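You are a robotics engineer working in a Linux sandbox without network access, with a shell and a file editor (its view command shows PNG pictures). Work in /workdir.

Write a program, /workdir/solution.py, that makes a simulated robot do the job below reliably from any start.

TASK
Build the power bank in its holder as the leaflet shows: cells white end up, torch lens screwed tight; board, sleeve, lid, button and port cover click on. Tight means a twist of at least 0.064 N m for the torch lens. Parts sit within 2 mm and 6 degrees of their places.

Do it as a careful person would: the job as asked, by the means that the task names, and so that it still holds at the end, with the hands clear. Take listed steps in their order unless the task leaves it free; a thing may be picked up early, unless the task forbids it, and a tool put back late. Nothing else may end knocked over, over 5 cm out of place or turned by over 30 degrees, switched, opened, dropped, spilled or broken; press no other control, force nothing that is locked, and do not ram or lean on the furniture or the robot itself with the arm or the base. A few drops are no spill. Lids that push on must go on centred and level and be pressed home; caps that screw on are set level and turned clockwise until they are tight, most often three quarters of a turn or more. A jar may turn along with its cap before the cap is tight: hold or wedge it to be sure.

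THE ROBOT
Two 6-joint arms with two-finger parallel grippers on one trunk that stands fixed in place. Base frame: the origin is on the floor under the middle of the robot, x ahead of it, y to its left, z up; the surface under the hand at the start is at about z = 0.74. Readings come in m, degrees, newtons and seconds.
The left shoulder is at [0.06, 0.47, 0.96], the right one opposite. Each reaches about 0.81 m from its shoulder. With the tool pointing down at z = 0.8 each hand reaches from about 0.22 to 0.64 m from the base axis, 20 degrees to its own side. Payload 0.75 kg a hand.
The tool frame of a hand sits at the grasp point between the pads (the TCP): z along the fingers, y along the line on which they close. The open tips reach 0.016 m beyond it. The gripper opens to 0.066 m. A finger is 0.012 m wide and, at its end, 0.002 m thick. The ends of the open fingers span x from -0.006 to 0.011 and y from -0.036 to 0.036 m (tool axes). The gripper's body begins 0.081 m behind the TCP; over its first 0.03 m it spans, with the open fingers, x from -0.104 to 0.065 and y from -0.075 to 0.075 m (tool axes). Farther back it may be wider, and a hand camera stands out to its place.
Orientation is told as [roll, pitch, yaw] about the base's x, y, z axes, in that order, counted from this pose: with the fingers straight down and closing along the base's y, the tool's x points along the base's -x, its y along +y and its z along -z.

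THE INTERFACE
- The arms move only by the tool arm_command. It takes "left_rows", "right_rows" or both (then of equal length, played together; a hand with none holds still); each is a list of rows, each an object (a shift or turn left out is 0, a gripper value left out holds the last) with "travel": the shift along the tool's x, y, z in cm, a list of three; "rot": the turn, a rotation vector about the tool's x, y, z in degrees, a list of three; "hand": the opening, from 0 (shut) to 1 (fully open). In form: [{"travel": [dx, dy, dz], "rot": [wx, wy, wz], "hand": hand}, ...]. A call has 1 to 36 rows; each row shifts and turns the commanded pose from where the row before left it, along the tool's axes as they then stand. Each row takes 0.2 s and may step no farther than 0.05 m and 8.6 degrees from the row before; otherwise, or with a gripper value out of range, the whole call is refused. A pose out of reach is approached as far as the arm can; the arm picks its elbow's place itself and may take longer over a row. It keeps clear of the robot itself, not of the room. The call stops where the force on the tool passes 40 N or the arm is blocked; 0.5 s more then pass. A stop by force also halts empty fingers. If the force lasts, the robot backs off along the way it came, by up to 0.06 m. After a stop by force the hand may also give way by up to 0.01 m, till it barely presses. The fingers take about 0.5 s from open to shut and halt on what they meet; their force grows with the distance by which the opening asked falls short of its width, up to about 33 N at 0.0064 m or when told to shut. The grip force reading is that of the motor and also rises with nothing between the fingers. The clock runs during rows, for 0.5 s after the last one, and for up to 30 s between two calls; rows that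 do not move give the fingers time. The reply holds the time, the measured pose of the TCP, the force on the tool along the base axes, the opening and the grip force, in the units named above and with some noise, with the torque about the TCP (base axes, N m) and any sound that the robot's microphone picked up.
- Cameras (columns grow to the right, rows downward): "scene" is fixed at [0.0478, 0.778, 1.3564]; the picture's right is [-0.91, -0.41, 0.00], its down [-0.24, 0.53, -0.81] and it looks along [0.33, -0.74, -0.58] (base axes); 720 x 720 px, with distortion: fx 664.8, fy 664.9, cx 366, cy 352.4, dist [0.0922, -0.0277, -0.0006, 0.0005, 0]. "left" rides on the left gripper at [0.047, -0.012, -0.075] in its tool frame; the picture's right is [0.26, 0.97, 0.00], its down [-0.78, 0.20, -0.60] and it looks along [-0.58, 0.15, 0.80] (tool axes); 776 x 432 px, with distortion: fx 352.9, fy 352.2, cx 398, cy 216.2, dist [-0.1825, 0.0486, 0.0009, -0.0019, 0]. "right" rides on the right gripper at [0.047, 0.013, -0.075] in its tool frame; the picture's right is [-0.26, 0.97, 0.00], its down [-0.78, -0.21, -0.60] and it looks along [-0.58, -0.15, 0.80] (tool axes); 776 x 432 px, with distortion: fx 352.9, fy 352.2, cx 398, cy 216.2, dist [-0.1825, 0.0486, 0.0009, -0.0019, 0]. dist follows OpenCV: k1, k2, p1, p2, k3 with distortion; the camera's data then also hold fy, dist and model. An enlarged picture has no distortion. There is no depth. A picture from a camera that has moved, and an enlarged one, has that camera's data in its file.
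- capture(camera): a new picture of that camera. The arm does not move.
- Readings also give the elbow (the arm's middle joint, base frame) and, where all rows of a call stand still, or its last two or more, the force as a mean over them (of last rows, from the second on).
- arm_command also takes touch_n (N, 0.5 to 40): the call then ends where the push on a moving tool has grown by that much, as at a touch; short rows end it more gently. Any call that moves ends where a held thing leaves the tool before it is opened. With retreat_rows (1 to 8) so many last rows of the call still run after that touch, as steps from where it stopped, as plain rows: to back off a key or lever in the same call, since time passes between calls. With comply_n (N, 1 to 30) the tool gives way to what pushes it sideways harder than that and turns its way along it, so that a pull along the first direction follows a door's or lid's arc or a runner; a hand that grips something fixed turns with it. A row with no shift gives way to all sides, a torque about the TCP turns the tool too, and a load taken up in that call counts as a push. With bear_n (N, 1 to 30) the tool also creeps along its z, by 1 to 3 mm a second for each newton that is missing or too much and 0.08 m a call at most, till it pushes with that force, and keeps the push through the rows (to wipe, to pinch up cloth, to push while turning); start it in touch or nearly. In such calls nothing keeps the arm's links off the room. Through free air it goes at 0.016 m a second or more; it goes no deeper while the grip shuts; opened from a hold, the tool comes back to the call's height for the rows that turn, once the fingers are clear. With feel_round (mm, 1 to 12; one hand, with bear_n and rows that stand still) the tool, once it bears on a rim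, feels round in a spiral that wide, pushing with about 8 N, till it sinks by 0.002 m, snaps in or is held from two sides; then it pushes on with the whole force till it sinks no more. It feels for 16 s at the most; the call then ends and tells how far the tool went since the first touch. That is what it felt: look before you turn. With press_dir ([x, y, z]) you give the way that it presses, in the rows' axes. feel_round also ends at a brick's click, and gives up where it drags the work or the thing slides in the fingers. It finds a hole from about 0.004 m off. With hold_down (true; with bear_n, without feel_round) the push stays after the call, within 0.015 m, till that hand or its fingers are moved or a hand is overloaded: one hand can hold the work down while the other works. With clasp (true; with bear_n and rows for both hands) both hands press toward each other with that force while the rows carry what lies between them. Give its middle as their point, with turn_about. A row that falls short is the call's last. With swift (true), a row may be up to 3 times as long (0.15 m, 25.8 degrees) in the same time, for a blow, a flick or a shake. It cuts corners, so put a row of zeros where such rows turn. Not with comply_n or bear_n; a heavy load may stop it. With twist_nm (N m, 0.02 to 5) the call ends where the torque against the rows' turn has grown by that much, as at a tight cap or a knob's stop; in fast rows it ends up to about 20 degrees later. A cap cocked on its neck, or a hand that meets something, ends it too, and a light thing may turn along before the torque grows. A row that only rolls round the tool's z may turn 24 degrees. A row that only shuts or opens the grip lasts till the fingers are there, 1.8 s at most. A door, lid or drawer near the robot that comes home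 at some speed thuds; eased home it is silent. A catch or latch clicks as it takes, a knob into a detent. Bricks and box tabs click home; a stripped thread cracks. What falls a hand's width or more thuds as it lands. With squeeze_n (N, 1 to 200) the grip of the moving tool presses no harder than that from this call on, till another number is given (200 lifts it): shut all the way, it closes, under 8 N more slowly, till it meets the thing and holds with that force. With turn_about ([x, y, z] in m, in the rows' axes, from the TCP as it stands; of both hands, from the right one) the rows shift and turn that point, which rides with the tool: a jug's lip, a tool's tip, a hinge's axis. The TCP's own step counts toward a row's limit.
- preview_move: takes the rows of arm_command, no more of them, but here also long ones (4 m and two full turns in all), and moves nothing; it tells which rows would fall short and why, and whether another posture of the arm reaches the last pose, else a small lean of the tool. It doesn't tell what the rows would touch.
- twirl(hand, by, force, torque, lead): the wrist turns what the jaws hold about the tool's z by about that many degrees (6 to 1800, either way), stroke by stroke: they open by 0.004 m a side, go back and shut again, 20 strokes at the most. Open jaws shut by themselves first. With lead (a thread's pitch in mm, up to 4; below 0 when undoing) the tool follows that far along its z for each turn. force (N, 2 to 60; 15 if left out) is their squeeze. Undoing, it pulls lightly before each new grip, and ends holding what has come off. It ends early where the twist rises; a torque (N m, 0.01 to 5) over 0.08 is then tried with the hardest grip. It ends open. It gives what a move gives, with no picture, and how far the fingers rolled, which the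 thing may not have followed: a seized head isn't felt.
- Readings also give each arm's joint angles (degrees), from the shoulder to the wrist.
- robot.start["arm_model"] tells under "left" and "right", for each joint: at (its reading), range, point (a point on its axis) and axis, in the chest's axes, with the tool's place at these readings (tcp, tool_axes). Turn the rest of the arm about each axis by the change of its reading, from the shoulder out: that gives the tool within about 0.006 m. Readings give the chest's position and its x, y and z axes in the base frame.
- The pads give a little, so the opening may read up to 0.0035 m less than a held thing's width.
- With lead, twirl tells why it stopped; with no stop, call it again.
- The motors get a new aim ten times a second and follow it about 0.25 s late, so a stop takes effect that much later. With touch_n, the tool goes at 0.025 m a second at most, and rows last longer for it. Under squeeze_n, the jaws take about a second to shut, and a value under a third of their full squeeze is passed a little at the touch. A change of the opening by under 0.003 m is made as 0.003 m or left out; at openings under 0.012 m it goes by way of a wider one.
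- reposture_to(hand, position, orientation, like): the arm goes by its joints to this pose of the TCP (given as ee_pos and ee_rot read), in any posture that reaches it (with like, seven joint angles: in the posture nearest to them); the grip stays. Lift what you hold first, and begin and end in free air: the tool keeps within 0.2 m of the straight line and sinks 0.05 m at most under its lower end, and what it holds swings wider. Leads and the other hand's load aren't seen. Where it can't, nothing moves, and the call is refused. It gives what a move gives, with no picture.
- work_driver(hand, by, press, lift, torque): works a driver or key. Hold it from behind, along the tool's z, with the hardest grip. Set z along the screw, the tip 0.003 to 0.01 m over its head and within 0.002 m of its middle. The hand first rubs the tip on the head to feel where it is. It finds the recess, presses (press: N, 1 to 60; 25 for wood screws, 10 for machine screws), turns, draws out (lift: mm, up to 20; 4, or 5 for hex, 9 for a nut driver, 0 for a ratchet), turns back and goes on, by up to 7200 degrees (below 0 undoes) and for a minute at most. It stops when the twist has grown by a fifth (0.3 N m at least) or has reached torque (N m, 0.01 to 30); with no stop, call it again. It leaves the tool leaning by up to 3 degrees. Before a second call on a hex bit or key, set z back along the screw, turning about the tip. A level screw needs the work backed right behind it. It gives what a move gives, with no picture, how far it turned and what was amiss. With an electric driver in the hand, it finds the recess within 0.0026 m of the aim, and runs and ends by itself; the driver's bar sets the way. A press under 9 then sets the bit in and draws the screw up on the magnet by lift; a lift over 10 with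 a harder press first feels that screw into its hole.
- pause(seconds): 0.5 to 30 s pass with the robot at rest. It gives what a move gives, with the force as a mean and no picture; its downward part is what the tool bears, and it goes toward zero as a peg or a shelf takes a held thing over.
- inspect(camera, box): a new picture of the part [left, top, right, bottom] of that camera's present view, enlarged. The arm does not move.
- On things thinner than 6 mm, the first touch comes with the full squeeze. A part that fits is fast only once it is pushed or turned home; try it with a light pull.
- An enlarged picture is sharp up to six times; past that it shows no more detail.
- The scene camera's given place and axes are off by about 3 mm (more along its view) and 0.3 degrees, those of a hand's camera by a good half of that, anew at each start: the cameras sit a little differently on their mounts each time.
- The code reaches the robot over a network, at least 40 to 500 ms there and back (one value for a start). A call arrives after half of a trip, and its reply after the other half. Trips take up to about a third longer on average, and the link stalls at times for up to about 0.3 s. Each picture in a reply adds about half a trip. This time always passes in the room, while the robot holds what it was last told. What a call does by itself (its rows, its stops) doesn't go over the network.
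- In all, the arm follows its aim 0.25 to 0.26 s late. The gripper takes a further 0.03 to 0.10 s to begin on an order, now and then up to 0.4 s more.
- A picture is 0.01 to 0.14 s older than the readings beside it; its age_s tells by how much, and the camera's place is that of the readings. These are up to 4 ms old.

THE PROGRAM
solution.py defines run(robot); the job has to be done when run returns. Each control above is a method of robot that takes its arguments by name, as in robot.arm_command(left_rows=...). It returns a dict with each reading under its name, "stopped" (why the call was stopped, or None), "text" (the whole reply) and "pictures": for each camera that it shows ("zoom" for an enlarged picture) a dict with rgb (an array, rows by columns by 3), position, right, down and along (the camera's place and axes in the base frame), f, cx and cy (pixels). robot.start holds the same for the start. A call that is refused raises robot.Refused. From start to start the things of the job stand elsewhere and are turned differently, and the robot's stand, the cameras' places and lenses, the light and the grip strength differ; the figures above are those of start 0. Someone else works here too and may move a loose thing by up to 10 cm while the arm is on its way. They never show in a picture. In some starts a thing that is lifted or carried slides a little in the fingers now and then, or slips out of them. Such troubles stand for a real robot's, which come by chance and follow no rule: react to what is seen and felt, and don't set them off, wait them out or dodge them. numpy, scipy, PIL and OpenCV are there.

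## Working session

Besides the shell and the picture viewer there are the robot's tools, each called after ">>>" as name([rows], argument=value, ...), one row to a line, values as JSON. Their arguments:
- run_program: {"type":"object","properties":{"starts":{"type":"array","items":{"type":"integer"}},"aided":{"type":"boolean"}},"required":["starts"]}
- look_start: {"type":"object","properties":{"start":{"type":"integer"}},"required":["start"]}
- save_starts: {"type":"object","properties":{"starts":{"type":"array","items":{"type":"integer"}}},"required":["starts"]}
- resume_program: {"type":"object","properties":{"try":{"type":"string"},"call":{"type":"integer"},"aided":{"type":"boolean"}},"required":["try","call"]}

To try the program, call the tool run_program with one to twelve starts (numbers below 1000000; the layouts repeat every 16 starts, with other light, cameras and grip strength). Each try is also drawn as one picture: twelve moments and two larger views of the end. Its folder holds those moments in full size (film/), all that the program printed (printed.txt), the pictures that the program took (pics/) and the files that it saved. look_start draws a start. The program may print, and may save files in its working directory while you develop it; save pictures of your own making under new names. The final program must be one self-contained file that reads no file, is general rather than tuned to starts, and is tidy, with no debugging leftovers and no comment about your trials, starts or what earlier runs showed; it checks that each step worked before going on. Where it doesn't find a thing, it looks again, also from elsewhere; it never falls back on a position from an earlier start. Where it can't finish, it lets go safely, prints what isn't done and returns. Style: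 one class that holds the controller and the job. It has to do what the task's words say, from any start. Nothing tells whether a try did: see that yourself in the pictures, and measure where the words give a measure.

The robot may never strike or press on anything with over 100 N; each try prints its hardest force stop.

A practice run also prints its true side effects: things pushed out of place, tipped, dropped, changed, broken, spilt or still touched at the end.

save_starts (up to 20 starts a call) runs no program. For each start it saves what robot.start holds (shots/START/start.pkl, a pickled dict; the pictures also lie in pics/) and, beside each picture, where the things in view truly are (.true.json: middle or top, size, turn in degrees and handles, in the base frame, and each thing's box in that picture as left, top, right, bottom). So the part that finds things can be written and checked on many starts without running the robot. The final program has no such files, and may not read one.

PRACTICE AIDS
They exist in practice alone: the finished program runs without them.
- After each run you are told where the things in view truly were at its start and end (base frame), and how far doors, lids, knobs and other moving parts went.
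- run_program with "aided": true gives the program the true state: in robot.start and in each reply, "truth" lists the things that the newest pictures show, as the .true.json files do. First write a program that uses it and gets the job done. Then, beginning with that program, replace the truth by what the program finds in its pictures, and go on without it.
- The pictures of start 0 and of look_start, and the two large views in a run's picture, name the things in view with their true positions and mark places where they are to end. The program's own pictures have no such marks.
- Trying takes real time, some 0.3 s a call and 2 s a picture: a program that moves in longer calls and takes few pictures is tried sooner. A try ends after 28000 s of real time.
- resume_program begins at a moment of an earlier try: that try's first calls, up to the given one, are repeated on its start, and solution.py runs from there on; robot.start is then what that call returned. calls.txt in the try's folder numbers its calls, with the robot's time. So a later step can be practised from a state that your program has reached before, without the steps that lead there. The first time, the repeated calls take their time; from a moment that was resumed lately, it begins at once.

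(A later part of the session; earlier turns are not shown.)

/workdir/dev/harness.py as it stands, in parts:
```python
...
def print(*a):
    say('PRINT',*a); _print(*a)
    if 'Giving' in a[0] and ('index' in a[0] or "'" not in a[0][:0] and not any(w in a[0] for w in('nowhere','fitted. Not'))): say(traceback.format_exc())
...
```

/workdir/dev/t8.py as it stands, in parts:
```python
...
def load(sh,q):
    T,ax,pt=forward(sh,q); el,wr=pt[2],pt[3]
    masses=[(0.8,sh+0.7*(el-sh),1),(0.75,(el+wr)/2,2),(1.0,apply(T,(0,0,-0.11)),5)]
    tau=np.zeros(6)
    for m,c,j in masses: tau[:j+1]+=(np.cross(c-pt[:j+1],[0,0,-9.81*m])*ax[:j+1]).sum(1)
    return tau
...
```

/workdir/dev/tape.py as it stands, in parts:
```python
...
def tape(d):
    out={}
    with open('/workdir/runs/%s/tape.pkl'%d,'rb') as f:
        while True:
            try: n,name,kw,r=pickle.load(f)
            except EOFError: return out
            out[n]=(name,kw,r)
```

```bash
cd /workdir && cat src/d_parts.py; cat dev/btn.py
```

```text
# ---------------------------------------------------------------- the parts

LEANS = tuple(range(-48, 49, 8))


def grip_site(width, tip, low, top, slides=(0,), at=(0, 0), turn=0.0, cost=0.0, room=9, precise=True, leeway=2, leans=LEANS,
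              flipped=False):
    """Where a part can be held, in mm and degrees.

    tip is the fingertips' height, low the lowest that a leaning tip may come, top that of the faces held, slides are shifts
    along them, room is how much wider the fingers open, leeway is how far off they may be in height, a site that isn't
    precise serves only to fetch the part, and one that is flipped is told for the part lying upside down.
    """
    return Record(width=width * MM, tip=tip * MM, low=low * MM, top=top * MM, slides=np.array(slides) * MM, at=np.array(at) * MM,
                  turn=turn * DEG, cost=cost, room=room * MM, precise=precise, leeway=leeway, leans=np.array(leans) * DEG,
                  flipped=flipped)


def underside_site(length, width, height):
    slides = (0,) if length == width else np.linspace(-1, 1, 5) * (length / 2 - 6)
    return grip_site(width, max(height - 10, 0), max(height - 14, -1), height, slides, precise=False, leans=range(-46, 47, 23),
                     flipped=True)


ROUND = 24
LONG = (0, -15, 15, -30, 30, -42, 42)
END_ON = range(16, 41, 8)
SIDEWAYS = (-120, -105, -90, -75, 75, 90, 105, 120)
KINDS = {
    "holder": Record(size=(160, 91, 17.5), turns=2, sites=[]),
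    "tray": Record(size=(114, 51, 17.5), turns=2, sites=[]),
    "rack": Record(size=(184, 76, 17), turns=2, sites=[]),
    "blue": Record(size=(106, 43, 2), turns=2, sites=[grip_site(43, -0.8, -4, 1.3, LONG + (-47, 47), leeway=0.8)]),
    "deep": Record(size=(107, 44, 24), turns=2, sites=[grip_site(44, 14, 10, 24, LONG + (-47, 47))]),
    "cell": Record(size=(18, 18, 65), turns=ROUND, sites=[
        grip_site(18, 55, 46, 65, leans=[lean for lean in range(-64, 65, 8) if lean not in END_ON]),
        grip_site(18, 55, 46, 65, cost=8, leans=END_ON), grip_site(18, 55, 46, 65, cost=1, precise=False, leans=END_ON),
        grip_site(18, 36, 0, 65, cost=-8, precise=False, leans=SIDEWAYS)]),
    "shallow": Record(size=(107, 44, 11), turns=2, sites=[grip_site(44, 4, 1.5, 11, LONG)]),
    "red": Record(size=(100, 38, 10), turns=2, sites=[
        grip_site(11.5, 4.5, 3, 10, (0, -5, 5), leeway=1), grip_site(23.5, 4.5, 3, 10, turn=90, cost=0.5, leeway=1)]),
    "board": Record(size=(96, 38, 14), turns=1, sites=[
        grip_site(38, 2.5, 1.2, 5.7, LONG[:3], leeway=1), grip_site(38, 2.5, 1.2, 5.7, LONG[3:], precise=False, leeway=1),
        grip_site(20, 8, 6.8, 14, at=(35, 0), turn=90, cost=5, room=7, precise=False, leeway=1),
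        *[grip_site(14, 7, 6.3, 10, at=(-38, 0), turn=turn, cost=7, precise=False, leeway=1) for turn in (30, 60, 90, 120, 150)]]),
    "sleeve": Record(size=(114, 51, 82), turns=2, sites=[
        grip_site(51.3, 70, 61, 82, LONG[:5]), grip_site(51.3, 70, 61, 82, LONG[5:], precise=False),
        *[grip_site(1.6, 70, 61, 82, (0, -10, 10), (56.2, 0), 90, 6, 14, False, flipped=flipped) for flipped in (False, True)]]),
    "lid": Record(size=(114, 51, 22), turns=1, sites=[grip_site(51.3, 9, 6, 16, LONG)]),
    "lens": Record(size=(27, 27, 12), turns=ROUND, sites=[
        grip_site(27, 5, 3.5, 12, leeway=1.2), grip_site(27, 6, 0, 12, cost=-8, precise=False, leans=SIDEWAYS)]),
    "button": Record(size=(13, 13, 9), turns=ROUND, sites=[
        grip_site(12.8, 5, 4.2, 9, room=7, leeway=0.8), grip_site(12.8, 4.5, -1, 9, cost=-8, precise=False, leans=SIDEWAYS)]),
    "cover": Record(size=(28, 20, 8), turns=2, sites=[
        grip_site(20.2, 5.2, 4.5, 8.3, leeway=0.8), grip_site(28, 5.2, 4.5, 8.3, turn=90, cost=0.3, leeway=0.8)]),
}
WOBBLE = {"blue": 2, "board": 1.2, "cell": 1}
SMALL_PARTS = ("lens", "cover", "button")
SWAYING = ("blue", "cell", "shallow")
RIDERS = {"shallow": ("red", "board"), "red": ("board",), "sleeve": ("lid", *SMALL_PARTS), "lid": SMALL_PARTS}
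THIN_WALL = 0.005
TIPPED = 69 * DEG
SIDE_RESTS = {"sleeve": [rot_x(np.pi / 2), rot_y(np.pi / 2)], "lens": [rot_y(np.pi / 2)], "button": [rot_y(np.pi / 2)],
              "cover": [rot_x(TIPPED), rot_y(TIPPED)]}
FINGER_FACE = np.array([(x * (TIP_HALF_WIDTH + 0.29 * back), 0, -back)
                        for x in np.linspace(-1, 1, 21) for back in np.arange(0, 0.0085, 0.0005)])


@cache
def grips_of(kind):
    """The ways to hold a part: the tool's pose in the part's axes, the point between the pads that bears it, its width and a cost."""
    grips = []
    for site in KINDS[kind].sites + [underside_site(*KINDS[kind].size)] * (kind != "cell"):
        frame = inverse(resting(kind, rot_x(np.pi * site.flipped)))
        for side in (0, np.pi) if KINDS[kind].turns == 1 or site.at.any() else (0,):
            for lean in site.leans:
                R = rot_z(site.turn + side) @ DOWN @ rot_y(lean)
                height = max(site.tip, site.low + TIP_HALF_WIDTH * abs(np.sin(lean)))
                face = FINGER_FACE @ R.T + height * UP
                touching = face[face[:, 2] < site.top].mean(0)
                for slide in site.slides:
                    middle = np.r_[site.at + slide * rot_z(site.turn)[:2, 0], touching[2]]
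                    tool = pose(R, middle - touching + height * UP - R @ TIP_MIDDLE)
                    grips.append(Record(pose=frame @ tool, pad=apply(inverse(tool), middle), width=site.width,
                                        opening=site.width + site.room, lean=lean, precise=site.precise, leeway=site.leeway,
                                        cost=site.cost + (abs(lean - 5 * DEG) / (24 * DEG)) ** 2 + (slide / 0.025) ** 2))
    body = placed_solids(Record(shape=SHAPES[kind], pose=np.eye(4)))
    return [grip for grip in grips if grip.width > THIN_WALL or clearance(apply(grip.pose, finger_points(grip.opening)), body) > 0.0033]


def way_out(grip, tool):
    """The way in which the open fingers leave a part: up, or along themselves where one of them is inside it."""
    return UP if grip.width > THIN_WALL else -tool[:3, 2]


@cache
def holds_of(kind, roll=0.0):
    """The tool's poses for each grip, by the part's symmetries; roll tilts the line on which the fingers close."""
    holds = []
    for grip in grips_of(kind):
        middle, R = apply(grip.pose, grip.pad), rotation(roll * np.cross(UP, grip.pose[:3, 1]))
        rolled = pose(R, middle - R @ middle - grip.width * abs(roll) / 4 * UP) @ grip.pose
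        holds.append([turn @ rolled for turn in symmetries(kind)])
    return np.array(holds)


def symmetries(kind):
    return [flat_pose(0, 0, 0, 2 * np.pi * k / KINDS[kind].turns) for k in range(KINDS[kind].turns)]


def likest(kind, where, hold, like):
    """The pose of a hold on a part, in the symmetric way that is most like a given pose."""
    best = min((where @ turn @ hold for turn in symmetries(kind)), key=lambda T: np.linalg.norm(difference(T, like)[3:]))
    if KINDS[kind].turns == ROUND:
        best = where @ flat_pose(0, 0, 0, difference(like, best)[3:] @ where[:3, 2]) @ inverse(where) @ best
    return best


def middle_of(kind, where):
    return apply(where, (0, 0, KINDS[kind].size[2] * MM / 2))


def resting(kind, R):
    """The pose of a part that is turned by R and stands centred on the origin."""
    length, width, height = KINDS[kind].size
    box = grid_points((-length / 2, length / 2), (-width / 2, width / 2), (0, height)) @ R.T
    return pose(R, -np.r_[box.mean(0)[:2], box[:, 2].min()])


def rests_of(kind):
    """The ways in which a part may lie on the table, upright first."""
    return [resting(kind, R) for R in [np.eye(3), rot_x(np.pi)] + SIDE_RESTS.get(kind, [])]


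def halfway(part):
    """The poses on the way to upright: a thick part that has fallen over on its end, a flat one tipped over its balance."""
    length, _, height = np.array(KINDS[part.kind].size) * MM
    if height > 0.4 * length:
        return [resting(part.kind, rot_y(np.pi / 2))] if tilt_of(part.pose) > 30 * DEG else []
    tipped = pose(rot_y(TIPPED), (length / 2, 0, 0.012)) @ pose(None, (-length / 2, 0, 0))
    return [tipped, tipped @ flat_pose(0, 0, 0, np.pi)][:3 - KINDS[part.kind].turns] if tilt_of(part.pose) > 120 * DEG else []


def fallen(thing):
    return tilt_of(thing.pose) > 10 * DEG


def hull_points(kind):
    length, width, height = KINDS[kind].size
    if KINDS[kind].turns == ROUND:
        ring = circles(width, count=8)[0]
    else:
        ring = oblong(length, width, -0.8, step=13)[0]
    return np.vstack([raised(ring, z) for z in np.linspace(0, height, 2 + int(height // 25))]) * MM


TRUNK = (np.array([(1.0, 0, 0), UP]), np.array([0.176, 0.86]))


def fixtures_round(holder):
    """The leaflet that leans behind the holder and the wall behind that, as solids."""
    facing = flat_pose(*holder[:3, 3], wrap(yaw_of(holder) + np.pi / 2, np.pi))
    leaflet = Record(kind="solid", normals=np.array([rot_y(30 * DEG) @ (-1, 0, 0), (0, 1, 0), (0, -1, 0), UP]),
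                     offsets=np.array([-0.114 * np.cos(30 * DEG), 0.218, 0.218, 0.27]))
    wall = Record(kind="solid", normals=np.array([[-1.0, 0, 0]]), offsets=np.array([-0.31]))
    return placed_solids(Record(shape=[leaflet, wall], pose=facing))


def recipe(slack, rim=None, seat=None, leave=0.0, force=0, spot=None, cants=(0,), over=None, captive=None, jostle=0.25):
    """How a part is set in its place, by heights above that place in mm.

    slack is how well it has to be lined up (mm level, mm up, degrees of tilt and of turn), rim is where it has to find
    an opening, seat holds the heights at which it stands beside and in a close fit, and leave is where it is let go.
    force snaps it home, if need be pressing on spot, cants are the tilts toward the robot at which it still goes in,
    over holds a part that it has to pass first, with the height of that, captive is the slack within which it can't be
    lifted off again by itself, and jostle is how far a touch moves what is built.
    """
    entry = max(rim or 0, *(seat or (0,)), leave) * MM
    return Record(slack=slack, rim=rim and rim * MM, seat=seat and np.array(seat) * MM, leave=leave * MM, entry=entry,
                  top=over[1] * MM if over else entry, over=over and over[0], force=force, spot=spot and np.array(spot) * MM,
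                  cants=cants, cant=0.0, captive=captive, jostle=jostle, tips=False)


RECIPES = {
    "table": recipe((3, 2, 1.5, 4), seat=(0, 0), jostle=0),
    "tip": recipe((4, 3, 2, 5), jostle=0),
    "blue": recipe((0.4, 1.5, 0.8, 0.3), leave=13, cants=(0, 4, 8)),
    "deep": recipe((0.35, 1, 0.6, 0.25), rim=7, cants=(0, 4, 7)),
    "cell": recipe((0.5, 1.2, 1, 10), rim=23.5, leave=12),
    "shallow": recipe((0.45, 1, 0.6, 0.3), rim=7.5, leave=-2),
    "red": recipe((0.5, 1, 0.8, 0.5), seat=(1, 1)),
    "board": recipe((0.5, 1, 0.8, 0.6), seat=(4.1, 0.8), force=32, spot=(4, 0, 11)),
    "sleeve": recipe((0.6, 1.2, 0.6, 0.5), rim=22, seat=(5.7, 1.5), force=32, over=("shallow", 65.5), captive=(8, 62.5, 10, 10), jostle=1),
    "lid": recipe((0.6, 1, 0.6, 0.5), seat=(4.2, 1.2), force=32, spot=(5, 0, 16)),
    "lens": recipe((0.6, 1, 1, 10), seat=(6.8, 3.8), captive=(4.5, 7, 8, 180)),
    "cover": recipe((0.5, 1, 1, 1.2), seat=(5.2, 1.5), leave=2.5, force=26, spot=(0, 0, 8.3)),
    "button": recipe((0.5, 1, 1, 10), seat=(4, 1.2), leave=2, force=26, spot=(0, 0, 9)),
}

# The leaflet's steps: each part, what it is set on, and where on that (mm).
STEPS = ([("blue", "tray", (0, 0, 9)), ("deep", "tray", (0, 0, 10.2))]
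         + [("cell", "deep", (x, y, 0.5)) for x, y in sorted(HOLES, key=lambda p: (-p[1], -p[0]))]
         + [("shallow", "deep", (0, 0, 57.2)), ("red", "shallow", (0, 0, 9)), ("board", "red", (0, 0, 5.7)),
            ("sleeve", "holder", (0, 0, 12)), ("lid", "sleeve", (0, 0, 76)),
            ("lens", "lid", (-38, 0, 16)), ("cover", "lid", (35, 0, 10.8)), ("button", "lid", (-12, 0, 12))])
LATE_PARTS = [kind for kind, _, _ in STEPS[12:]]
import sys,pickle,glob,re,numpy as np
sys.path.insert(0,'/workdir'); sys.path.insert(0,'/workdir/dev')
exec(open('/workdir/old/final_0620.py').read())
for d in sorted(glob.glob('/workdir/runs/038_*')+glob.glob('/workdir/runs/039_*')+glob.glob('/workdir/runs/041_*')):
    log=open(d+'/log.txt').read()
    if 'attach button' not in log: continue
    tail=log[log.rindex('attach button'):]
    ev=' '.join(re.findall(r"(?:\d+ \['heard: \w+|push \d+|\d+ \d+s REL)",tail)).replace("['heard: ",'')
    vs=[]
    with open(d+'/views.pkl','rb') as f:
        while True:
            try: vs.append(pickle.load(f))
            except EOFError: break
    held=[v for v in vs if any(k=='button' and h for k,_,_,h in v[5])]
    n,arm,cam,w,mount,things=held[-1]
    tool=cam@inverse(mount); P={k:T for k,T,_,_ in things}
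    pts=apply(tool,finger_points(w))
    tipb=apply(inverse(P['button']),pts)[:,2].min()*1000
    tipl=apply(inverse(P['lid']),pts)[:,2].min()*1000-16
    rel=inverse(P['lid'])@P['button']
    lean=np.degrees(np.arccos(-tool[2,2]))
    print(d[-12:],n,'lean %2.0f tip over foot %.1f over lid %.1f  button %s tilt %.1f'%(lean,tipb,tipl,np.round(rel[:3,3]*1000-(-12,0,12),1),tilt_of(rel)/DEG),ev[:110])
```

```bash
cd /workdir && python3 dev/btn.py; ls runs | tail -30; grep -n "button" src/b_shapes.py; grep -n "FITTED_LID" -A8 src/b_shapes.py | head -40; grep -n "snapped" src/*.py
```

```text
038_start136 800 lean 16 tip over foot 4.6 over lid 12.2  button [-0.3  2.4 11.6] tilt 0.4 push 26 802 snap 806 1395s REL
038_start137 944 lean 47 tip over foot 6.2 over lid 10.7  button [-0.7 -0.6  8.6] tilt 0.3 push 26 949 snap 953 1697s REL
038_start138 879 lean 24 tip over foot 4.2 over lid 1.3  button [ 0.2 -0.2  1.2] tilt 0.3 push 26 877 snap 878 pop 880 snap push 26 898 1928s REL
038_start140 710 lean  0 tip over foot 4.1 over lid 10.6  button [-0.8 -0.7 10.4] tilt 0.8 push 26 712 snap 716 1210s REL
038_start141 742 lean  0 tip over foot 4.9 over lid 11.0  button [-0.2  0.2 10.2] tilt 0.1 push 26 745 snap 749 1293s REL
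038_start142 706 lean  1 tip over foot 4.0 over lid 9.5  button [-0.4 -0.8  9.4] tilt 0.3 push 26 708 snap 712 1239s REL
038_start143 855 lean 16 tip over foot 3.1 over lid 6.2  button [-1.1  0.1  7.1] tilt 0.4 push 26 857 snap 861 1576s REL
038_start144 928 lean  1 tip over foot 2.5 over lid -0.2  button [-0.4 -0.3  1.3] tilt 0.2 push 26 929 snap push 26 945 1595s REL
038_start145 899 lean  8 tip over foot 3.3 over lid 0.1  button [-0.3 -0.3  0.8] tilt 0.2 push 26 push 26 902 1778s REL push 26 910 snap
038_start146 798 lean  0 tip over foot 3.1 over lid 9.7  button [-0.4 -0.3 10.5] tilt 0.7 push 26 800 snap 804 1323s REL
038_start147 730 lean  8 tip over foot 2.8 over lid 7.5  button [-1.5  1.4  8.7] tilt 0.3 push 26 732 snap 736 1251s REL
039_start148 790 lean 23 tip over foot 2.4 over lid 6.7  button [-0.2 -0.9  8.5] tilt 3.1 792 snap push 9 796 1422s REL
039_start149 824 lean  1 tip over foot 4.1 over lid 11.2  button [ 0.2  0.2 11.1] tilt 0.3 push 9 827 snap 831 1582s REL
039_start150 792 lean  0 tip over foot 5.4 over lid 12.1  button [-0.3  0.7 10.6] tilt 0.2 push 9 795 snap 798 1350s REL
039_start151 1099 lean 39 tip over foot 3.4 over lid 8.5  button [-0.6 -0.7  9.1] tilt 0.5 push 9 push 9 1101 snap 1105 1992s REL
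039_start152 785 lean 16 tip over foot 2.2 over lid -0.9  button [-0.4  0.6  0.9] tilt 0.8 push 9 788 1542s REL push 26 798 snap
039_start153 712 lean 48 tip over foot 4.2 over lid 7.8  button [-1.5 -1.3  7.6] tilt 0.1 push 9 716 snap 720 1250s REL
039_start154 828 lean 24 tip over foot 3.6 over lid 1.4  button [0.3 0.2 1.8] tilt 0.4 push 9 831 1636s REL push 26 838 snap
039_start155 779 lean 15 tip over foot 3.1 over lid 7.6  button [-1.6  0.2  8.5] tilt 0.1 push 9 783 snap 787 1330s REL
039_start156 766 lean  1 tip over foot 3.5 over lid 12.1  button [ 1.8  1.1 12.7] tilt 0.3 push 9 768 snap 772 1336s REL
039_start157 840 lean  0 tip over foot 5.8 over lid 10.2  button [-1.1  0.2  8.5] tilt 0.2 push 9 842 snap 846 1426s REL
039_start158 799 lean  1 tip over foot 2.0 over lid 1.2  button [-1.3 -0.9  3.2] tilt 0.4 push 9 push 9 push 9 push 9 push 9 push 9 push 9 push 9 push 9 push 9 802 1257s REL push 26 811 snap
039_start159 814 lean 16 tip over foot 3.4 over lid 11.4  button [ 0. -0. 12.] tilt 0.2 816 snap 819 1645s REL
041_start160 733 lean  0 tip over foot 4.4 over lid 8.9  button [-0.9 -0.4  8.5] tilt 0.2 push 9 735 snap 739 1241s REL
041_start161 887 lean  8 tip over foot 3.3 over lid 0.1  button [-0.  -0.3  0.8] tilt 0.5 push 9 890 1875s REL push 26 898 snap
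041_start162 1003 lean  0 tip over foot 3.5 over lid 0.5  button [-0.5 -0.1  1. ] tilt 0.4 push 9 1004 snap 1006 1852s REL
041_start163 854 lean  8 tip over foot 4.1 over lid 10.1  button [ 0.3  1.4 10. ] tilt 0.4 push 9 856 snap 860 1512s REL
041_start165 776 lean  1 tip over foot 3.5 over lid 9.7  button [ 0.3 -1.4 10.2] tilt 0.4 push 9 778 snap 782 1409s REL
041_start166 703 lean  0 tip over foot 4.2 over lid 11.8  button [-0.4  0.5 11.6] tilt 0.7 push 9 705 snap 709 1417s REL
041_start167 942 lean 40 tip over foot 1.7 over lid 0.8  button [-0.6  0.4  3.2] tilt 1.1 push 9 945 1903s REL push 26 956 snap
041_start168 711 lean 16 tip over foot 4.1 over lid 6.6  button [0.6 1.6 6.5] tilt 0.5 push 9 713 snap 717 1320s REL
041_start169 761 lean 46 tip over foot 4.0 over lid 0.6  button [-1.4 -0.8  0.7] tilt 0.6 push 9 764 1305s REL push 26 775 snap
041_start170 829 lean 24 tip over foot 3.3 over lid 0.7  button [ 0.4 -0.1  1.5] tilt 0.6 push 9 push 9 832 1647s REL push 26 839 snap
041_start171 817 lean 14 tip over foot 2.7 over lid 8.0  button [-0.6 -2.   9.3] tilt 0.3 push 9 push 9 820 snap 823 1548s REL
039_start158
039_start159
040_start148
040_start152
040_start158
040_start159
041_start160
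041_start161
041_start162
041_start163
041_start164
041_start165
041_start166
041_start167
041_start168
041_start169
041_start170
041_start171
042_start172
042_start173
042_start174
042_start175
042_start176
042_start177
042_start178
042_start179
042_start180
042_start181
042_start182
042_start183
169:    "button": [
129:FITTED_LID = [top_edge(oblong(114.3, 51.4, 3), 16, DARK, BRIGHT), top_edge(circles(18, BOSS, 24), 22, BRIGHT),
130-              marking(circles(5.9, BOSS, 16), 22.1, YELLOW), top_edge(circles(13.6, [(-12, 0)]), 16, DARK),
131-              top_edge(oblong(24.7, 16.7, at=(35, 0)), 16, DARK), block(114.3, 51.4, 3.1, 16, 3), drum(18, 0, 22, BOSS[0])]
132-SHAPES = {
133-    "holder": BARE_HOLDER + TRAY,
134-    "tray": TRAY,
135-    "rack": [
136-        top_edge(oblong(184.4, 76.2, step=4), 17, BLUE, BRIGHT), foot_edge(oblong(184.4, 76.2, step=4), 0, BLUE),
137-        marking(circles(19, [(36 * i, 19 * j) for i in range(-2, 3) for j in (1, -1)], 10), 17, DARK), block(184.4, 76.2, 0, 17)],
--
164:    "lid": FITTED_LID + [foot_edge(oblong(114.3, 51.4, 3), 3.1, DARK)],
165-    "lens": [marking(circles(20.3, count=32), 12, EITHER), top_edge(circles(27.1, count=40), 12, PALE, PALE), drum(27.1, 0, 12)],
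166-    "cover": [
167-        top_edge(oblong(28.05, 20.2, 1, step=1), 8.3, PALE), foot_edge(oblong(28.05, 20.2, 1, step=1), 5.2, PALE),
168-        block(28.05, 20.2, 5.2, 8.3, 1)],
169-    "button": [
170-        top_edge(circles(12.8, count=32), 8.5, RED), foot_edge(circles(12.8, count=32), 0, RED), flanks(12.8, 1, 8, RED, step=1),
171-        drum(12.8, 0, 9)],
172-}
src/f_main.py:67:        self.snapped = False
src/f_main.py:97:            self.snapped = sound == "snap"
src/g_job.py:367:                if not self.snapped and self.height(carry) < inside + (0.5 + 0.1 * attempt) * MM:
src/g_job.py:371:            if self.snapped:
src/g_job.py:381:            if (self.snapped or self.send(arm, [self.aim_for(arm, q + level * strain, drive)] * 3)
src/g_job.py:549:                if not self.snapped and task.spot is not None and self.on_seat(part, task):
src/g_job.py:551:            return self.snapped and self.within(part, task, NEAR)
src/g_job.py:616:        self.snapped, self.failures, self.least_gap, troubles = False, [], 1.0, 0
src/g_job.py:638:                    self.snapped = False
```

```bash
cd /workdir && cat dev/lensx.py; echo ------; cat dev/harness.py; echo ------; cat dev/cap.py
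```

```text
STEPS=[s for s in STEPS if s[0] in('sleeve','lid','lens')]
RECIPES['sleeve'].over=None; RECIPES['sleeve'].top=RECIPES['sleeve'].entry
CAP[0]=1000
_screw=Builder.screw; _keep=Proxy.keep
def keep(s,name,kw,r):
    _keep(s,name,kw,r)
    if name=='capture' and WATCH:
        tr=r.get('truth') or []
        if isinstance(tr,dict): tr=tr.get('things') or [x for v in tr.values() if isinstance(v,list) for x in v]
        say('   TRUTH',[(x['name'][-4:],x['centre'],x['yaw'],x.get('tilt')) for x in tr if isinstance(x,dict) and x.get('name') in('torch lens','power bank lid')])
Proxy.keep=keep; WATCH=[]
def screw(s,part,task):
    WATCH.append(1)
    r=_screw(s,part,task); say('SCREWED',r)
    arm,grip,start=s.best_stroke(part)
    hold=inverse(flat_pose(*part.pose[:3,3]))@start
    def above(h): return flat_pose(*(s.goal(task)[:3,3]+h*UP))@hold
    for sq in (0,8,8,11,11,14,14,18,18,24,24,200,200):
        s.follow(arm,s.way(arm,s.tool(arm),above(0.02)),grip.opening); s.look(arm)
        if sq: s.grasp(arm,part,grip,above(0),squeeze_n=sq)
        else: s.steer(arm,above(0),(1.7,1,1.3,1.8))
        start,axis=s.tool(arm),s.goal(task)[:3,3]
        centred=likest(part.kind,flat_pose(*axis[:2],part.pose[2,3]),inverse(part.in_hand),start) if sq else start
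        out=[]
        for a0 in (0,15,30,45):
            s.follow(arm,[shifted(pose(None,axis)@flat_pose(0,0,0,-a*DEG)@pose(None,-axis)@centred,-0.002*UP*bool(sq)) for a in (a0+5,a0+10,a0+15)])
            R=s.tool(arm); tq=np.array(s.reply[arm.name+'_torque']); F=np.array(s.reply[arm.name+'_ft_force'])
            out.append('%.0f:%.3f/%.1f'%(-difference(R,start)[5]/DEG,(tq+np.cross(R[:3,3]-axis,F))[2],s.reply[arm.name+'_gripper_force']))
        say('XP',sq,'lean %.0f'%(grip.lean/DEG),' '.join(out))
        if sq: s.release(arm,task,0.02)
        else: s.rise(arm,0.02)
    s.look(arm)
    return r
Builder.screw=screw
------

import pickle,time,os,json,traceback
np.set_printoptions(suppress=True,precision=2,linewidth=200)
U6=np.r_[[1000]*3,[1/DEG]*3]
LOG=[None]
def say(*a):
    if LOG[0] is None: LOG[0]=open('log.txt','w')
    LOG[0].write(' '.join(map(str,a))+'\n'); LOG[0].flush()
_print=print
def print(*a):
    say('PRINT',*a); _print(*a)
    if 'Giving' in a[0] and ('index' in a[0] or "'" not in a[0][:0] and not any(w in a[0] for w in('nowhere','fitted. Not'))): say(traceback.format_exc())
def fmt(v): return '['+' '.join('%.1f'%x for x in v)+']'
def fp(T):
    if tilt_of(T)>0.4: return fmt(T[:3,3]*1000)+' axis '+str(T[:3,2])
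    return fmt(np.r_[T[:3,3]*1000,rotation_vector(T[:3,:3]@rot_z(-yaw_of(T)))[:2]/DEG,yaw_of(T)/DEG])
CAP=[1e9]
class Proxy:
    def __init__(s,robot,n=0): s.r=robot; s.start=robot.start; s.n=n; s.Refused=robot.Refused; s.tape=open('tape.pkl','wb'); s.keep('start',{},robot.start)
    def keep(s,name,kw,r):
        r=dict(r); r['pictures']={k:{a:b for a,b in p.items() if a!='rgb'} for k,p in r.get('pictures',{}).items()}
        pickle.dump((s.n,name,kw,r),s.tape); s.tape.flush()
    def __getattr__(s,name):
        def call(**kw):
            try: r=getattr(s.r,name)(**kw)
            except s.Refused as e: say('   ! refused',name,e); raise
            s.n+=1; s.keep(name,kw,r)
            if r.get('t',0)>CAP[0]: raise TimeoutError('cap')
            extra=[l[:110] for l in r.get('text','').split('\n') if l and not l.startswith(('left_','right_','chest','t:','left joints','right joints','stops so far'))]
            if extra and name not in('capture','inspect'): say('   !',s.n,extra)
            return r
        return call
def cpu(): return time.process_time()
class Traced(Builder):
    def t(s): return '%d %.0fs'%(s.robot.n,s.reply['t'])
    def look(s,arm,*a,**k):
        v=super().look(arm,*a,**k)
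        if s.things: say(s.t(),'look',arm.name[0],' '.join('%s%s:%d/%.2f/%.0f'%(t.kind,'' if t.seen.good else '?',t.seen.count,t.seen.share,t.seen.surprise) for t in s.things if t.seen and (t is arm.held or any(t is w for w in s.watched) or t.seen.count>25 and (not t.seen.good or t.seen.surprise>15))),'hand'+fmt(difference(inverse(arm.held.in_hand),arm.held.in_hand0)*U6) if arm.held else '')
        s.snap(arm,v); return v
    def snap(s,arm,v):
        with open('views.pkl','ab') as f: pickle.dump((s.robot.n,arm.name,v.pose,s.reply[arm.name+'_width'],nudged(arm.mount,arm.error[MOUNT]),[(t.kind,t.pose,t.seen and t.seen.good,t is arm.held) for t in s.things]),f)
    def attach(s,arm,part,*a):
        super().attach(arm,part,*a); part.in_hand0=inverse(part.in_hand); say(s.t(),'attach',part.kind,'width %.1f'%(s.reply[arm.name+'_width']*1000),s.reply[arm.name+'_gripper_force'])
    def steer(s,arm,goal,slack,point=TIP_MIDDLE,*a,**k):
        s.watch=(goal,point); s.misses=[]
        try: r=super().steer(arm,goal,slack,point,*a,**k)
        finally: s.watch=None
        say(s.t(),'steer',len(s.misses),' '.join(s.misses[-2:])); return r
    def correct(s,arm,miss,point):
        if s.watch: s.misses.append(fmt(miss*U6))
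        super().correct(arm,miss,point)
    watch=None; carry=None; pushing=None
    def send(s,arm,*a,**k):
        r=super().send(arm,*a,**k); s.trace(arm); return r
    def trace(s,arm):
        if s.pushing is not None: say('    p',s.robot.n,fmt((apply(s.tool(arm),s.pushing[0])-s.pushing[1])*1000),'F',fmt(s.reply[arm.name+'_ft_force']))
        elif s.watch is None and s.carry is not None and arm.held is s.carry.part:
            D=inverse(s.canted(s.carry.task))@arm.held.pose
            if D[2,3]<s.carry.task.top+0.002 and np.hypot(*D[:2,3])<0.01: say('    f',s.robot.n,fp(D),'F',fmt(s.reply[arm.name+'_ft_force']))
    def push(s,arm,task,force,point,*a):
        s.pushing=(point,apply(s.tool(arm),point)); say('   push',force)
        try: super().push(arm,task,force,point,*a)
        finally: s.pushing=None
    def plan(s,part,task):
        c0=cpu(); c=s.carry=super().plan(part,task)
        if not c: say(s.t(),'PLAN',part.kind,fp(part.pose),'NONE cpu %.1f'%(cpu()-c0)); s.checkpoint('none%d'%s.robot.n); return c
        say(s.t(),'PLAN',c.part.kind,fp(c.part.pose),c.arm.name,'direct%s'%('/%.0f'%(c.task.cant/DEG) if c.task.cant else '') if c.task.base else 'relay '+fp(c.task.offset),'cost %.1f lean %.0f at'%(c.cost,c.grip.lean/DEG),fmt(apply(c.grip.pose,c.grip.pad)*1000),'cpu %.1f'%(cpu()-c0)); return c
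    def early_fetch(s):
        c=super().early_fetch()
        if c: say(s.t(),'EARLY PLAN',c.part.kind,fp(c.part.pose),c.arm.name,fp(c.task.offset),'cost %.1f lean %.0f'%(c.cost,c.grip.lean/DEG))
        return c
    def place(s,carry):
        s.carry=carry; part=carry.part; super().place(carry); say(s.t(),'REL',part.kind,fp(inverse(s.goal(carry.task))@part.pose),s.snapped*'snapped')
    def secure(s,part,task):
        n=s.robot.n; r=super().secure(part,task)
        if s.robot.n>n or r and task.force: say(s.t(),'SEC',part.kind,r,fp(inverse(s.goal(task))@part.pose))
        return r
    def drag(s,part,spot,by):
        say(s.t(),'DRAG',part.kind,fp(part.pose),fmt(spot*1000),fmt(by*1000)); super().drag(part,spot,by); say(s.t(),'  now',fp(part.pose))
    def stroke(s,arm,task,twist):
        r=super().stroke(arm,task,twist); say(s.t(),'stroke %.0f'%(r[0]/DEG),r[1],s.reply[arm.name+'_torque'],twist); return r
    def survey(s,*a,**k):
        r=super().survey(*a,**k); say(s.t(),'SURVEY',' '.join('%s%s'%(t.kind,(t.pose[:2,3]*1000).round().astype(int)) for t in s.things),'MISSING',[k for k in SIGNS if s.missing(k)]); return r
    def search_round(s,kind,near,*a):
        s.checkpoint('round%d'%s.robot.n); say(s.t(),'ROUND',kind,fp(near)); c0=cpu(); r=super().search_round(kind,near,*a); say(s.t(),'FOUND' if r else 'NOT FOUND',fp(s.things[-1].pose) if r else '','cpu %.0f'%(cpu()-c0)); return r
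    def discover_fallen(s,views,near):
        r=super().discover_fallen(views,near)
        if r:
            c=s.things[-1]; say('  ends',[[None if (w:=whiteness(v,"cell",e,s.solids([c]))) is None else round(float(w),2) for v in views] for e in both_ways_up("cell",middle_of("cell",c.pose),c.pose[:3,:3])])
        return r
    def install(s,kind,*a):
        s.checkpoint(kind); return super().install(kind,*a)
    def absent_cells(s):
        r=super().absent_cells(); say(s.t(),'AUDIT absent',len(r)); return r
    def checkpoint(s,name):
        d={k:v for k,v in s.__dict__.items() if k not in('robot','reply')}
        pickle.dump((s.robot.n,d,{k:v for k,v in s.reply.items() if k!='pictures'}),open('ck_%s.pkl'%name,'wb'))
    def report(s):
        for a in s.arms: say(a.name,'err',fmt(a.error[JOINTS]/DEG),fmt(a.error[BASE]*U6),fmt(a.error[DRIFT]*U6),fmt(a.error[MOUNT]*U6))
def run(robot):
    s=Traced(Proxy(robot))
    try: s.build()
    except Exception: say(traceback.format_exc()); _print('FAILED at',s.t())
    s.checkpoint('end'); s.report(); say(s.t(),'END cpu %.0f'%cpu())
------
CAP[0]=2400
```

```bash
cd /workdir && cat dev/tape.py; ls runs/041_start162 runs/042_start176; tail -40 runs/041_start162/log.txt; cat runs/042_start176/printed.txt; tail -30 runs/042_start176/calls.txt | cut -c1-220
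```

```text
import pickle
def tape(d):
    out={}
    with open('/workdir/runs/%s/tape.pkl'%d,'rb') as f:
        while True:
            try: n,name,kw,r=pickle.load(f)
            except EOFError: return out
            out[n]=(name,kw,r)
runs/041_start162:
calls.txt
ck_blue.pkl
ck_board.pkl
ck_button.pkl
ck_cell.pkl
ck_cover.pkl
ck_deep.pkl
ck_end.pkl
ck_lens.pkl
ck_lid.pkl
ck_none339.pkl
ck_red.pkl
ck_round100.pkl
ck_round306.pkl
ck_round340.pkl
ck_round543.pkl
ck_round898.pkl
ck_round927.pkl
ck_shallow.pkl
ck_sleeve.pkl
film
film.png
log.txt
pics
printed.txt
solution.py
tape.pkl
views.pkl

runs/042_start176:
calls.txt
film
film.png
pics
printed.txt
solution.py
963 1789s look l lid:96/0.40/2 cover:57/1.00/12 hand[0.1 -0.2 0.7 -0.4 0.2 0.5]
    f 964 [0.5 -0.2 1.6 -0.1 0.1 -179.9] F [-1.8 2.0 -0.6]
966 1793s look l lid:113/0.50/1 cover:96/1.00/6 
966 1793s REL cover [0.2 -1.1 3.5 -1.9 0.5 0.0] 
969 1798s look l lid:116/0.75/1 cover:95/1.00/7 
971 1802s steer 1 [-0.2 0.2 1.1 -0.1 -0.1 0.1]
   push 26
    p 973 [-0.1 0.1 -0.3] F [0.1 -0.5 9.7]
    p 974 [-0.4 0.2 -0.5] F [0.2 -1.3 14.6]
   ! 975 ['heard: snap']
    p 975 [-0.4 -0.0 -1.6] F [0.1 1.4 19.0]
    p 976 [-0.4 0.4 -1.4] F [0.0 0.1 2.7]
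979 1812s look l lid:134/0.76/7 cover:96/1.00/2 
979 1812s SEC cover True [-0.4 -1.2 2.6 -4.5 -1.7 -0.8]
979 1812s PLAN button [317.7 198.5 740.1 0.0 -0.3 2.7] left direct cost 1.0 lean 0 at [0.0 -0.0 6.7] cpu 0.5
982 1817s look l lid:161/0.99/1 cover:96/0.90/18 
982 1817s PLAN button [317.7 198.5 740.1 0.0 -0.3 2.7] left direct cost 1.0 lean 0 at [0.0 -0.0 6.7] cpu 0.5
985 1824s look l lid:13/1.00/0 button:44/1.00/0 
987 1826s look l button:44/1.00/0 
989 1828s look l button:45/0.91/0 
990 1831s steer 1 [0.7 0.2 0.8 -0.1 -0.1 0.1]
991 1832s attach button width 11.6 32.8
993 1834s look l button:21/1.00/0 hand[-0.0 0.1 -0.1 -0.0 -0.0 -0.0]
996 1840s look l lid:80/1.00/1 button:21/0.90/1 hand[0.2 -0.0 -0.7 -0.5 -0.1 -0.0]
998 1842s look l lid:76/0.99/0 button:21/0.95/1 hand[0.2 -0.0 -0.7 -0.5 -0.1 -0.0]
    f 999 [1.3 2.2 3.4 -0.0 -0.0 89.9] F [-1.9 2.1 6.5]
    f 1000 [-0.0 0.8 1.0 0.0 0.2 90.4] F [-0.9 2.0 5.3]
   push 9
    p 1001 [-0.2 0.1 -0.1] F [0.6 -0.1 9.4]
    p 1002 [-0.1 0.2 -0.1] F [1.0 -0.3 4.9]
1003 1849s look l lid:73/1.00/3 button:11/1.00/1 hand[0.2 -0.0 -0.7 -0.5 -0.1 -0.0]
   ! 1004 ['heard: snap']
    f 1004 [-0.6 0.0 0.9 0.0 0.2 90.4] F [1.1 -0.8 -1.3]
1006 1852s look l lid:92/0.82/1 button:29/1.00/1 
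1006 1852s REL button [-0.5 -0.2 2.0 0.3 0.1 0.0] snapped
1006 1852s SEC button True [-0.5 -0.2 2.0 0.3 0.1 0.0]
PRINT The power bank is built.
left err [2.0 0.8 -0.3 -6.2 0.0 -1.2] [-0.7 -0.0 -1.4 -0.4 -0.8 0.1] [0.1 -0.1 -0.1 -0.0 -0.0 -0.0] [0.3 1.2 -0.2 -0.0 -0.1 0.2]
right err [0.8 -0.3 0.1 -2.3 0.3 1.8] [5.5 -2.8 -0.2 -0.2 0.2 0.0] [-0.0 0.3 0.0 -0.0 0.0 -0.0] [1.4 2.4 0.2 -0.1 0.1 -0.1]
1008 1860s END cpu 186
Trying again: the board is held too askew to reach its place.
Trying again: the cover isn't where it should be.
The power bank is built.
781 1323.8 s capture
782 1325.2 s reposture_to
783 1328.4 s arm_command
784 1328.5 s capture
785 1329.8 s reposture_to
786 1336.3 s arm_command
787 1336.3 s capture
788 1338.0 s arm_command
789 1338.1 s capture
790 1339.6 s arm_command
791 1339.6 s capture
792 1341.5 s arm_command
793 1343.3 s arm_command
794 1344.6 s arm_command
795 1346.0 s arm_command
796 1346.1 s capture
797 1347.0 s reposture_to
798 1353.6 s arm_command
799 1353.6 s capture
800 1354.9 s arm_command
801 1355.0 s capture
802 1356.9 s arm_command
803 1358.1 s arm_command
804 1359.0 s arm_command
805 1359.1 s capture
806 1360.7 s arm_command
807 1362.1 s arm_command
808 1362.2 s capture
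809 1363.0 s reposture_to
810 1370.2 s arm_command
```

```bash
cd /workdir && cat > /tmp/bt.py <<'E'
import pickle,glob,sys,numpy as np
for d in sorted(glob.glob('/workdir/runs/041_*')):
    rows=[]
    with open(d+'/tape.pkl','rb') as f:
        while True:
            try: rows.append(pickle.load(f))
            except EOFError: break
    out=[]
    for n,name,kw,r in rows[-60:]:
        tr=r.get('truth') or []
        if isinstance(tr,dict): tr=tr.get('things') or [x for v in tr.values() if isinstance(v,list) for x in v]
        b=[x for x in tr if isinstance(x,dict) and 'button' in x.get('name','')]
        l=[x for x in tr if isinstance(x,dict) and x.get('name','')=='power bank lid']
        if b and l: out.append((n,b[0],l[0]))
    if out:
        print(d[-8:],[(n,round((b['centre'][2]-l['centre'][2])*1000,2),b.get('tilt')) for n,b,l in out[-4:]])
print(out[-1])
E
python3 /tmp/bt.py
```

```text
start160 [(738, 5.0, 0), (739, 5.0, 0), (740, 5.0, 0), (741, 5.0, 0)]Traceback (most recent call last):
  File "/tmp/bt.py", line 17, in <module>
    print(out[-1])
          ~~~^^^^
IndexError: list index out of range
```

```bash
cd /workdir && cat > /tmp/bt.py <<'E'
import sys; sys.path.insert(0,'/workdir/dev')
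from tape import tape
for s in (162,161,160):
    t=tape('041_start%d'%s); N=max(t)
    print('==',s)
    for n in range(N-(12 if s!=161 else 24),N+1):
        name,kw,r=t[n]
        tr=r.get('truth') or []
        if isinstance(tr,dict): tr=tr.get('things') or [x for v in tr.values() if isinstance(v,list) for x in v]
        print(n,name,[(x['name'],x.get('centre') or x.get('top'),x.get('tilt')) for x in tr if isinstance(x,dict) and any(w in x.get('name','') for w in('button','lid'))], [l for l in r['text'].split('\n') if 'heard' in l])
E
python3 /tmp/bt.py
```

```text
== 162
996 capture [] []
997 arm_command [] []
998 capture [] []
999 arm_command [] []
1000 arm_command [] []
1001 arm_command [] []
1002 arm_command [] []
1003 capture [] []
1004 arm_command [] ['heard: snap']
1005 arm_command [] []
1006 capture [] []
1007 reposture_to [] []
1008 arm_command [] []
== 161
880 arm_command [] []
881 capture [] []
882 arm_command [] []
883 capture [] []
884 arm_command [] []
885 arm_command [] []
886 arm_command [] []
887 capture [] []
888 arm_command [] []
889 arm_command [] []
890 capture [] []
891 reposture_to [] []
892 arm_command [] []
893 capture [] []
894 arm_command [] []
895 arm_command [] []
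896 arm_command [] []
897 arm_command [] []
898 arm_command [] ['heard: snap']
899 arm_command [] []
900 arm_command [] []
901 arm_command [] []
902 capture [] []
903 reposture_to [] []
904 arm_command [] []
== 160
729 reposture_to [('power bank lid', [0.478, 0.1, 0.839], 0), ('power button', [0.297, 0.279, 0.781], 0)] []
730 arm_command [('power bank lid', [0.478, 0.1, 0.839], 0), ('power button', [0.478, 0.113, 0.862], 0)] []
731 capture [('power bank lid', [0.478, 0.1, 0.839], 0), ('power button', [0.477, 0.113, 0.862], 0)] []
732 arm_command [('power bank lid', [0.478, 0.1, 0.839], 0), ('power button', [0.477, 0.113, 0.854], 0)] []
733 capture [('power bank lid', [0.478, 0.1, 0.839], 0), ('power button', [0.477, 0.113, 0.853], 0)] []
734 arm_command [('power bank lid', [0.478, 0.1, 0.839], 0), ('power button', [0.477, 0.113, 0.845], 0)] []
735 arm_command [('power bank lid', [0.477, 0.101, 0.839], 0), ('power button', [0.477, 0.113, 0.844], 0)] ['heard: snap']
736 arm_command [('power bank lid', [0.477, 0.101, 0.839], 0), ('power button', [0.477, 0.113, 0.844], 0)] []
737 arm_command [('power bank lid', [0.478, 0.1, 0.839], 0), ('power button', [0.478, 0.112, 0.844], 0)] []
738 arm_command [('power bank lid', [0.478, 0.1, 0.839], 0), ('power button', [0.478, 0.112, 0.844], 0)] []
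739 capture [('power bank lid', [0.478, 0.1, 0.839], 0), ('power button', [0.478, 0.112, 0.844], 0)] []
740 reposture_to [('power bank lid', [0.478, 0.1, 0.839], 0), ('power button', [0.478, 0.112, 0.844], 0)] []
741 arm_command [('power bank lid', [0.478, 0.1, 0.839], 0), ('power button', [0.478, 0.112, 0.844], 0)] []
```

```bash
cd /workdir && for d in runs/038_* runs/039_* runs/041_*; do echo -n "$d "; grep -E "(REL|SEC) button" $d/log.txt | tail -2 | sed 's/^[0-9]* [0-9]*s //' | tr '\n' '|'; echo; done; ls runs/042_start176/film runs/042_start176/pics | tail -24; cat runs/042_start176/film/*.json 2>/dev/null | head -5
```

```text
runs/038_start136 REL button [-0.1 -0.3 1.4 -0.1 0.2 0.0] snapped|SEC button True [-0.1 -0.3 1.4 -0.1 0.2 0.0]|
runs/038_start137 REL button [0.4 -0.6 0.4 -0.1 -0.1 -0.0] snapped|SEC button True [0.4 -0.6 0.4 -0.1 -0.1 -0.0]|
runs/038_start138 REL button [0.0 -0.9 2.3 0.9 0.0 -0.1] snapped|SEC button True [0.0 -0.9 2.3 0.9 0.0 -0.1]|
runs/038_start139 
runs/038_start140 REL button [-0.7 -0.4 1.7 0.4 0.2 0.0] snapped|SEC button True [-0.7 -0.4 1.7 0.4 0.2 0.0]|
runs/038_start141 REL button [-0.5 -0.4 1.8 0.4 0.2 0.0] snapped|SEC button True [-0.5 -0.4 1.8 0.4 0.2 0.0]|
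runs/038_start142 REL button [-0.4 -0.3 1.3 0.3 0.1 0.0] snapped|SEC button True [-0.4 -0.3 1.3 0.3 0.1 0.0]|
runs/038_start143 REL button [0.2 -0.0 0.4 0.0 -0.0 0.0] snapped|SEC button True [0.2 -0.0 0.4 0.0 -0.0 0.0]|
runs/038_start144 REL button [0.4 -1.0 2.3 0.4 -0.3 -0.0] snapped|SEC button True [0.4 -1.0 2.3 0.4 -0.3 -0.0]|
runs/038_start145 REL button [-0.5 -0.2 2.2 0.4 0.1 0.0] |SEC button True [-0.8 -0.9 2.9 1.2 0.9 0.0]|
runs/038_start146 REL button [-0.3 -0.3 0.9 0.1 0.0 0.0] snapped|SEC button True [-0.3 -0.3 0.9 0.1 0.0 0.0]|
runs/038_start147 REL button [-0.9 -0.0 0.9 -0.2 -0.1 0.0] snapped|SEC button True [-0.9 -0.0 0.9 -0.2 -0.1 0.0]|
runs/039_start148 REL button [0.2 0.0 1.0 -0.1 -0.2 0.0] snapped|SEC button True [0.2 0.0 1.0 -0.1 -0.2 0.0]|
runs/039_start149 REL button [-0.5 -0.2 1.3 0.2 0.3 0.0] snapped|SEC button True [-0.5 -0.2 1.3 0.2 0.3 0.0]|
runs/039_start150 REL button [-0.6 -0.3 1.3 0.3 0.2 0.0] snapped|SEC button True [-0.6 -0.3 1.3 0.3 0.2 0.0]|
runs/039_start151 REL button [-0.2 -0.0 0.7 -0.2 0.1 -0.0] snapped|SEC button True [-0.2 -0.0 0.7 -0.2 0.1 -0.0]|
runs/039_start152 REL button [0.5 0.3 2.8 0.1 0.1 -0.0] |SEC button True [0.5 -1.4 3.5 0.1 -0.3 0.0]|
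runs/039_start153 REL button [0.3 0.0 0.8 0.3 -0.0 -0.0] snapped|SEC button True [0.3 0.0 0.8 0.3 -0.0 -0.0]|
runs/039_start154 REL button [0.1 0.5 2.2 0.4 0.6 0.0] |SEC button True [-0.2 -1.1 1.9 0.8 0.0 0.0]|
runs/039_start155 REL button [0.2 -0.0 0.4 0.0 0.0 -0.0] snapped|SEC button True [0.2 -0.0 0.4 0.0 0.0 -0.0]|
runs/039_start156 REL button [-0.5 -0.3 1.5 0.1 -0.0 0.0] snapped|SEC button True [-0.5 -0.3 1.5 0.1 -0.0 0.0]|
runs/039_start157 REL button [-0.6 -0.4 1.7 0.5 0.2 0.0] snapped|SEC button True [-0.6 -0.4 1.7 0.5 0.2 0.0]|
runs/039_start158 REL button [-0.6 -0.6 2.8 0.3 0.3 0.0] |SEC button True [-0.5 -1.5 4.3 1.1 0.3 -0.0]|
runs/039_start159 REL button [0.3 0.2 1.1 0.1 -0.0 0.0] snapped|SEC button True [0.3 0.2 1.1 0.1 -0.0 0.0]|
runs/041_start160 REL button [-0.6 -0.4 1.8 0.1 0.1 -0.0] snapped|SEC button True [-0.6 -0.4 1.8 0.1 0.1 -0.0]|
runs/041_start161 REL button [-0.5 -0.3 2.0 0.5 0.2 0.0] |SEC button True [-0.9 -1.0 2.9 1.1 -0.2 -0.0]|
runs/041_start162 REL button [-0.5 -0.2 2.0 0.3 0.1 0.0] snapped|SEC button True [-0.5 -0.2 2.0 0.3 0.1 0.0]|
runs/041_start163 REL button [-0.6 0.0 0.8 0.2 0.2 -0.0] snapped|SEC button True [-0.6 0.0 0.8 0.2 0.2 -0.0]|
runs/041_start164 
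runs/041_start165 REL button [-0.6 -0.3 1.5 0.2 -0.1 -0.0] snapped|SEC button True [-0.6 -0.3 1.5 0.2 -0.1 -0.0]|
runs/041_start166 REL button [-0.5 -0.4 1.2 0.1 0.1 -0.0] snapped|SEC button True [-0.5 -0.4 1.2 0.1 0.1 -0.0]|
runs/041_start167 REL button [-0.2 0.1 1.8 -0.3 0.4 -0.0] |SEC button True [-0.4 -0.4 0.8 0.4 1.6 -0.0]|
runs/041_start168 REL button [0.5 0.1 1.4 0.0 0.1 0.0] snapped|SEC button True [0.5 0.1 1.4 0.0 0.1 0.0]|
runs/041_start169 REL button [0.4 -1.2 1.2 0.1 0.1 -0.0] |SEC button True [-0.0 -1.3 2.3 0.3 -0.6 -0.0]|
runs/041_start170 REL button [0.1 0.2 2.2 0.3 -0.4 0.0] |SEC button True [-0.1 -0.9 1.2 0.6 -0.3 -0.0]|
runs/041_start171 REL button [0.2 0.0 0.4 0.1 0.1 0.0] snapped|SEC button True [0.2 0.0 0.4 0.1 0.1 0.0]|
821_left.json
821_left.png
825_left.json
825_left.png
837_left.json
837_left.png
840_left.json
840_left.png
843_left.json
843_left.png
845_left.json
845_left.png
847_left.json
847_left.png
852_left.json
852_left.png
855_left.json
855_left.png
857_left.json
857_left.png
861_left.json
861_left.png
864_left.json
864_left.png
```

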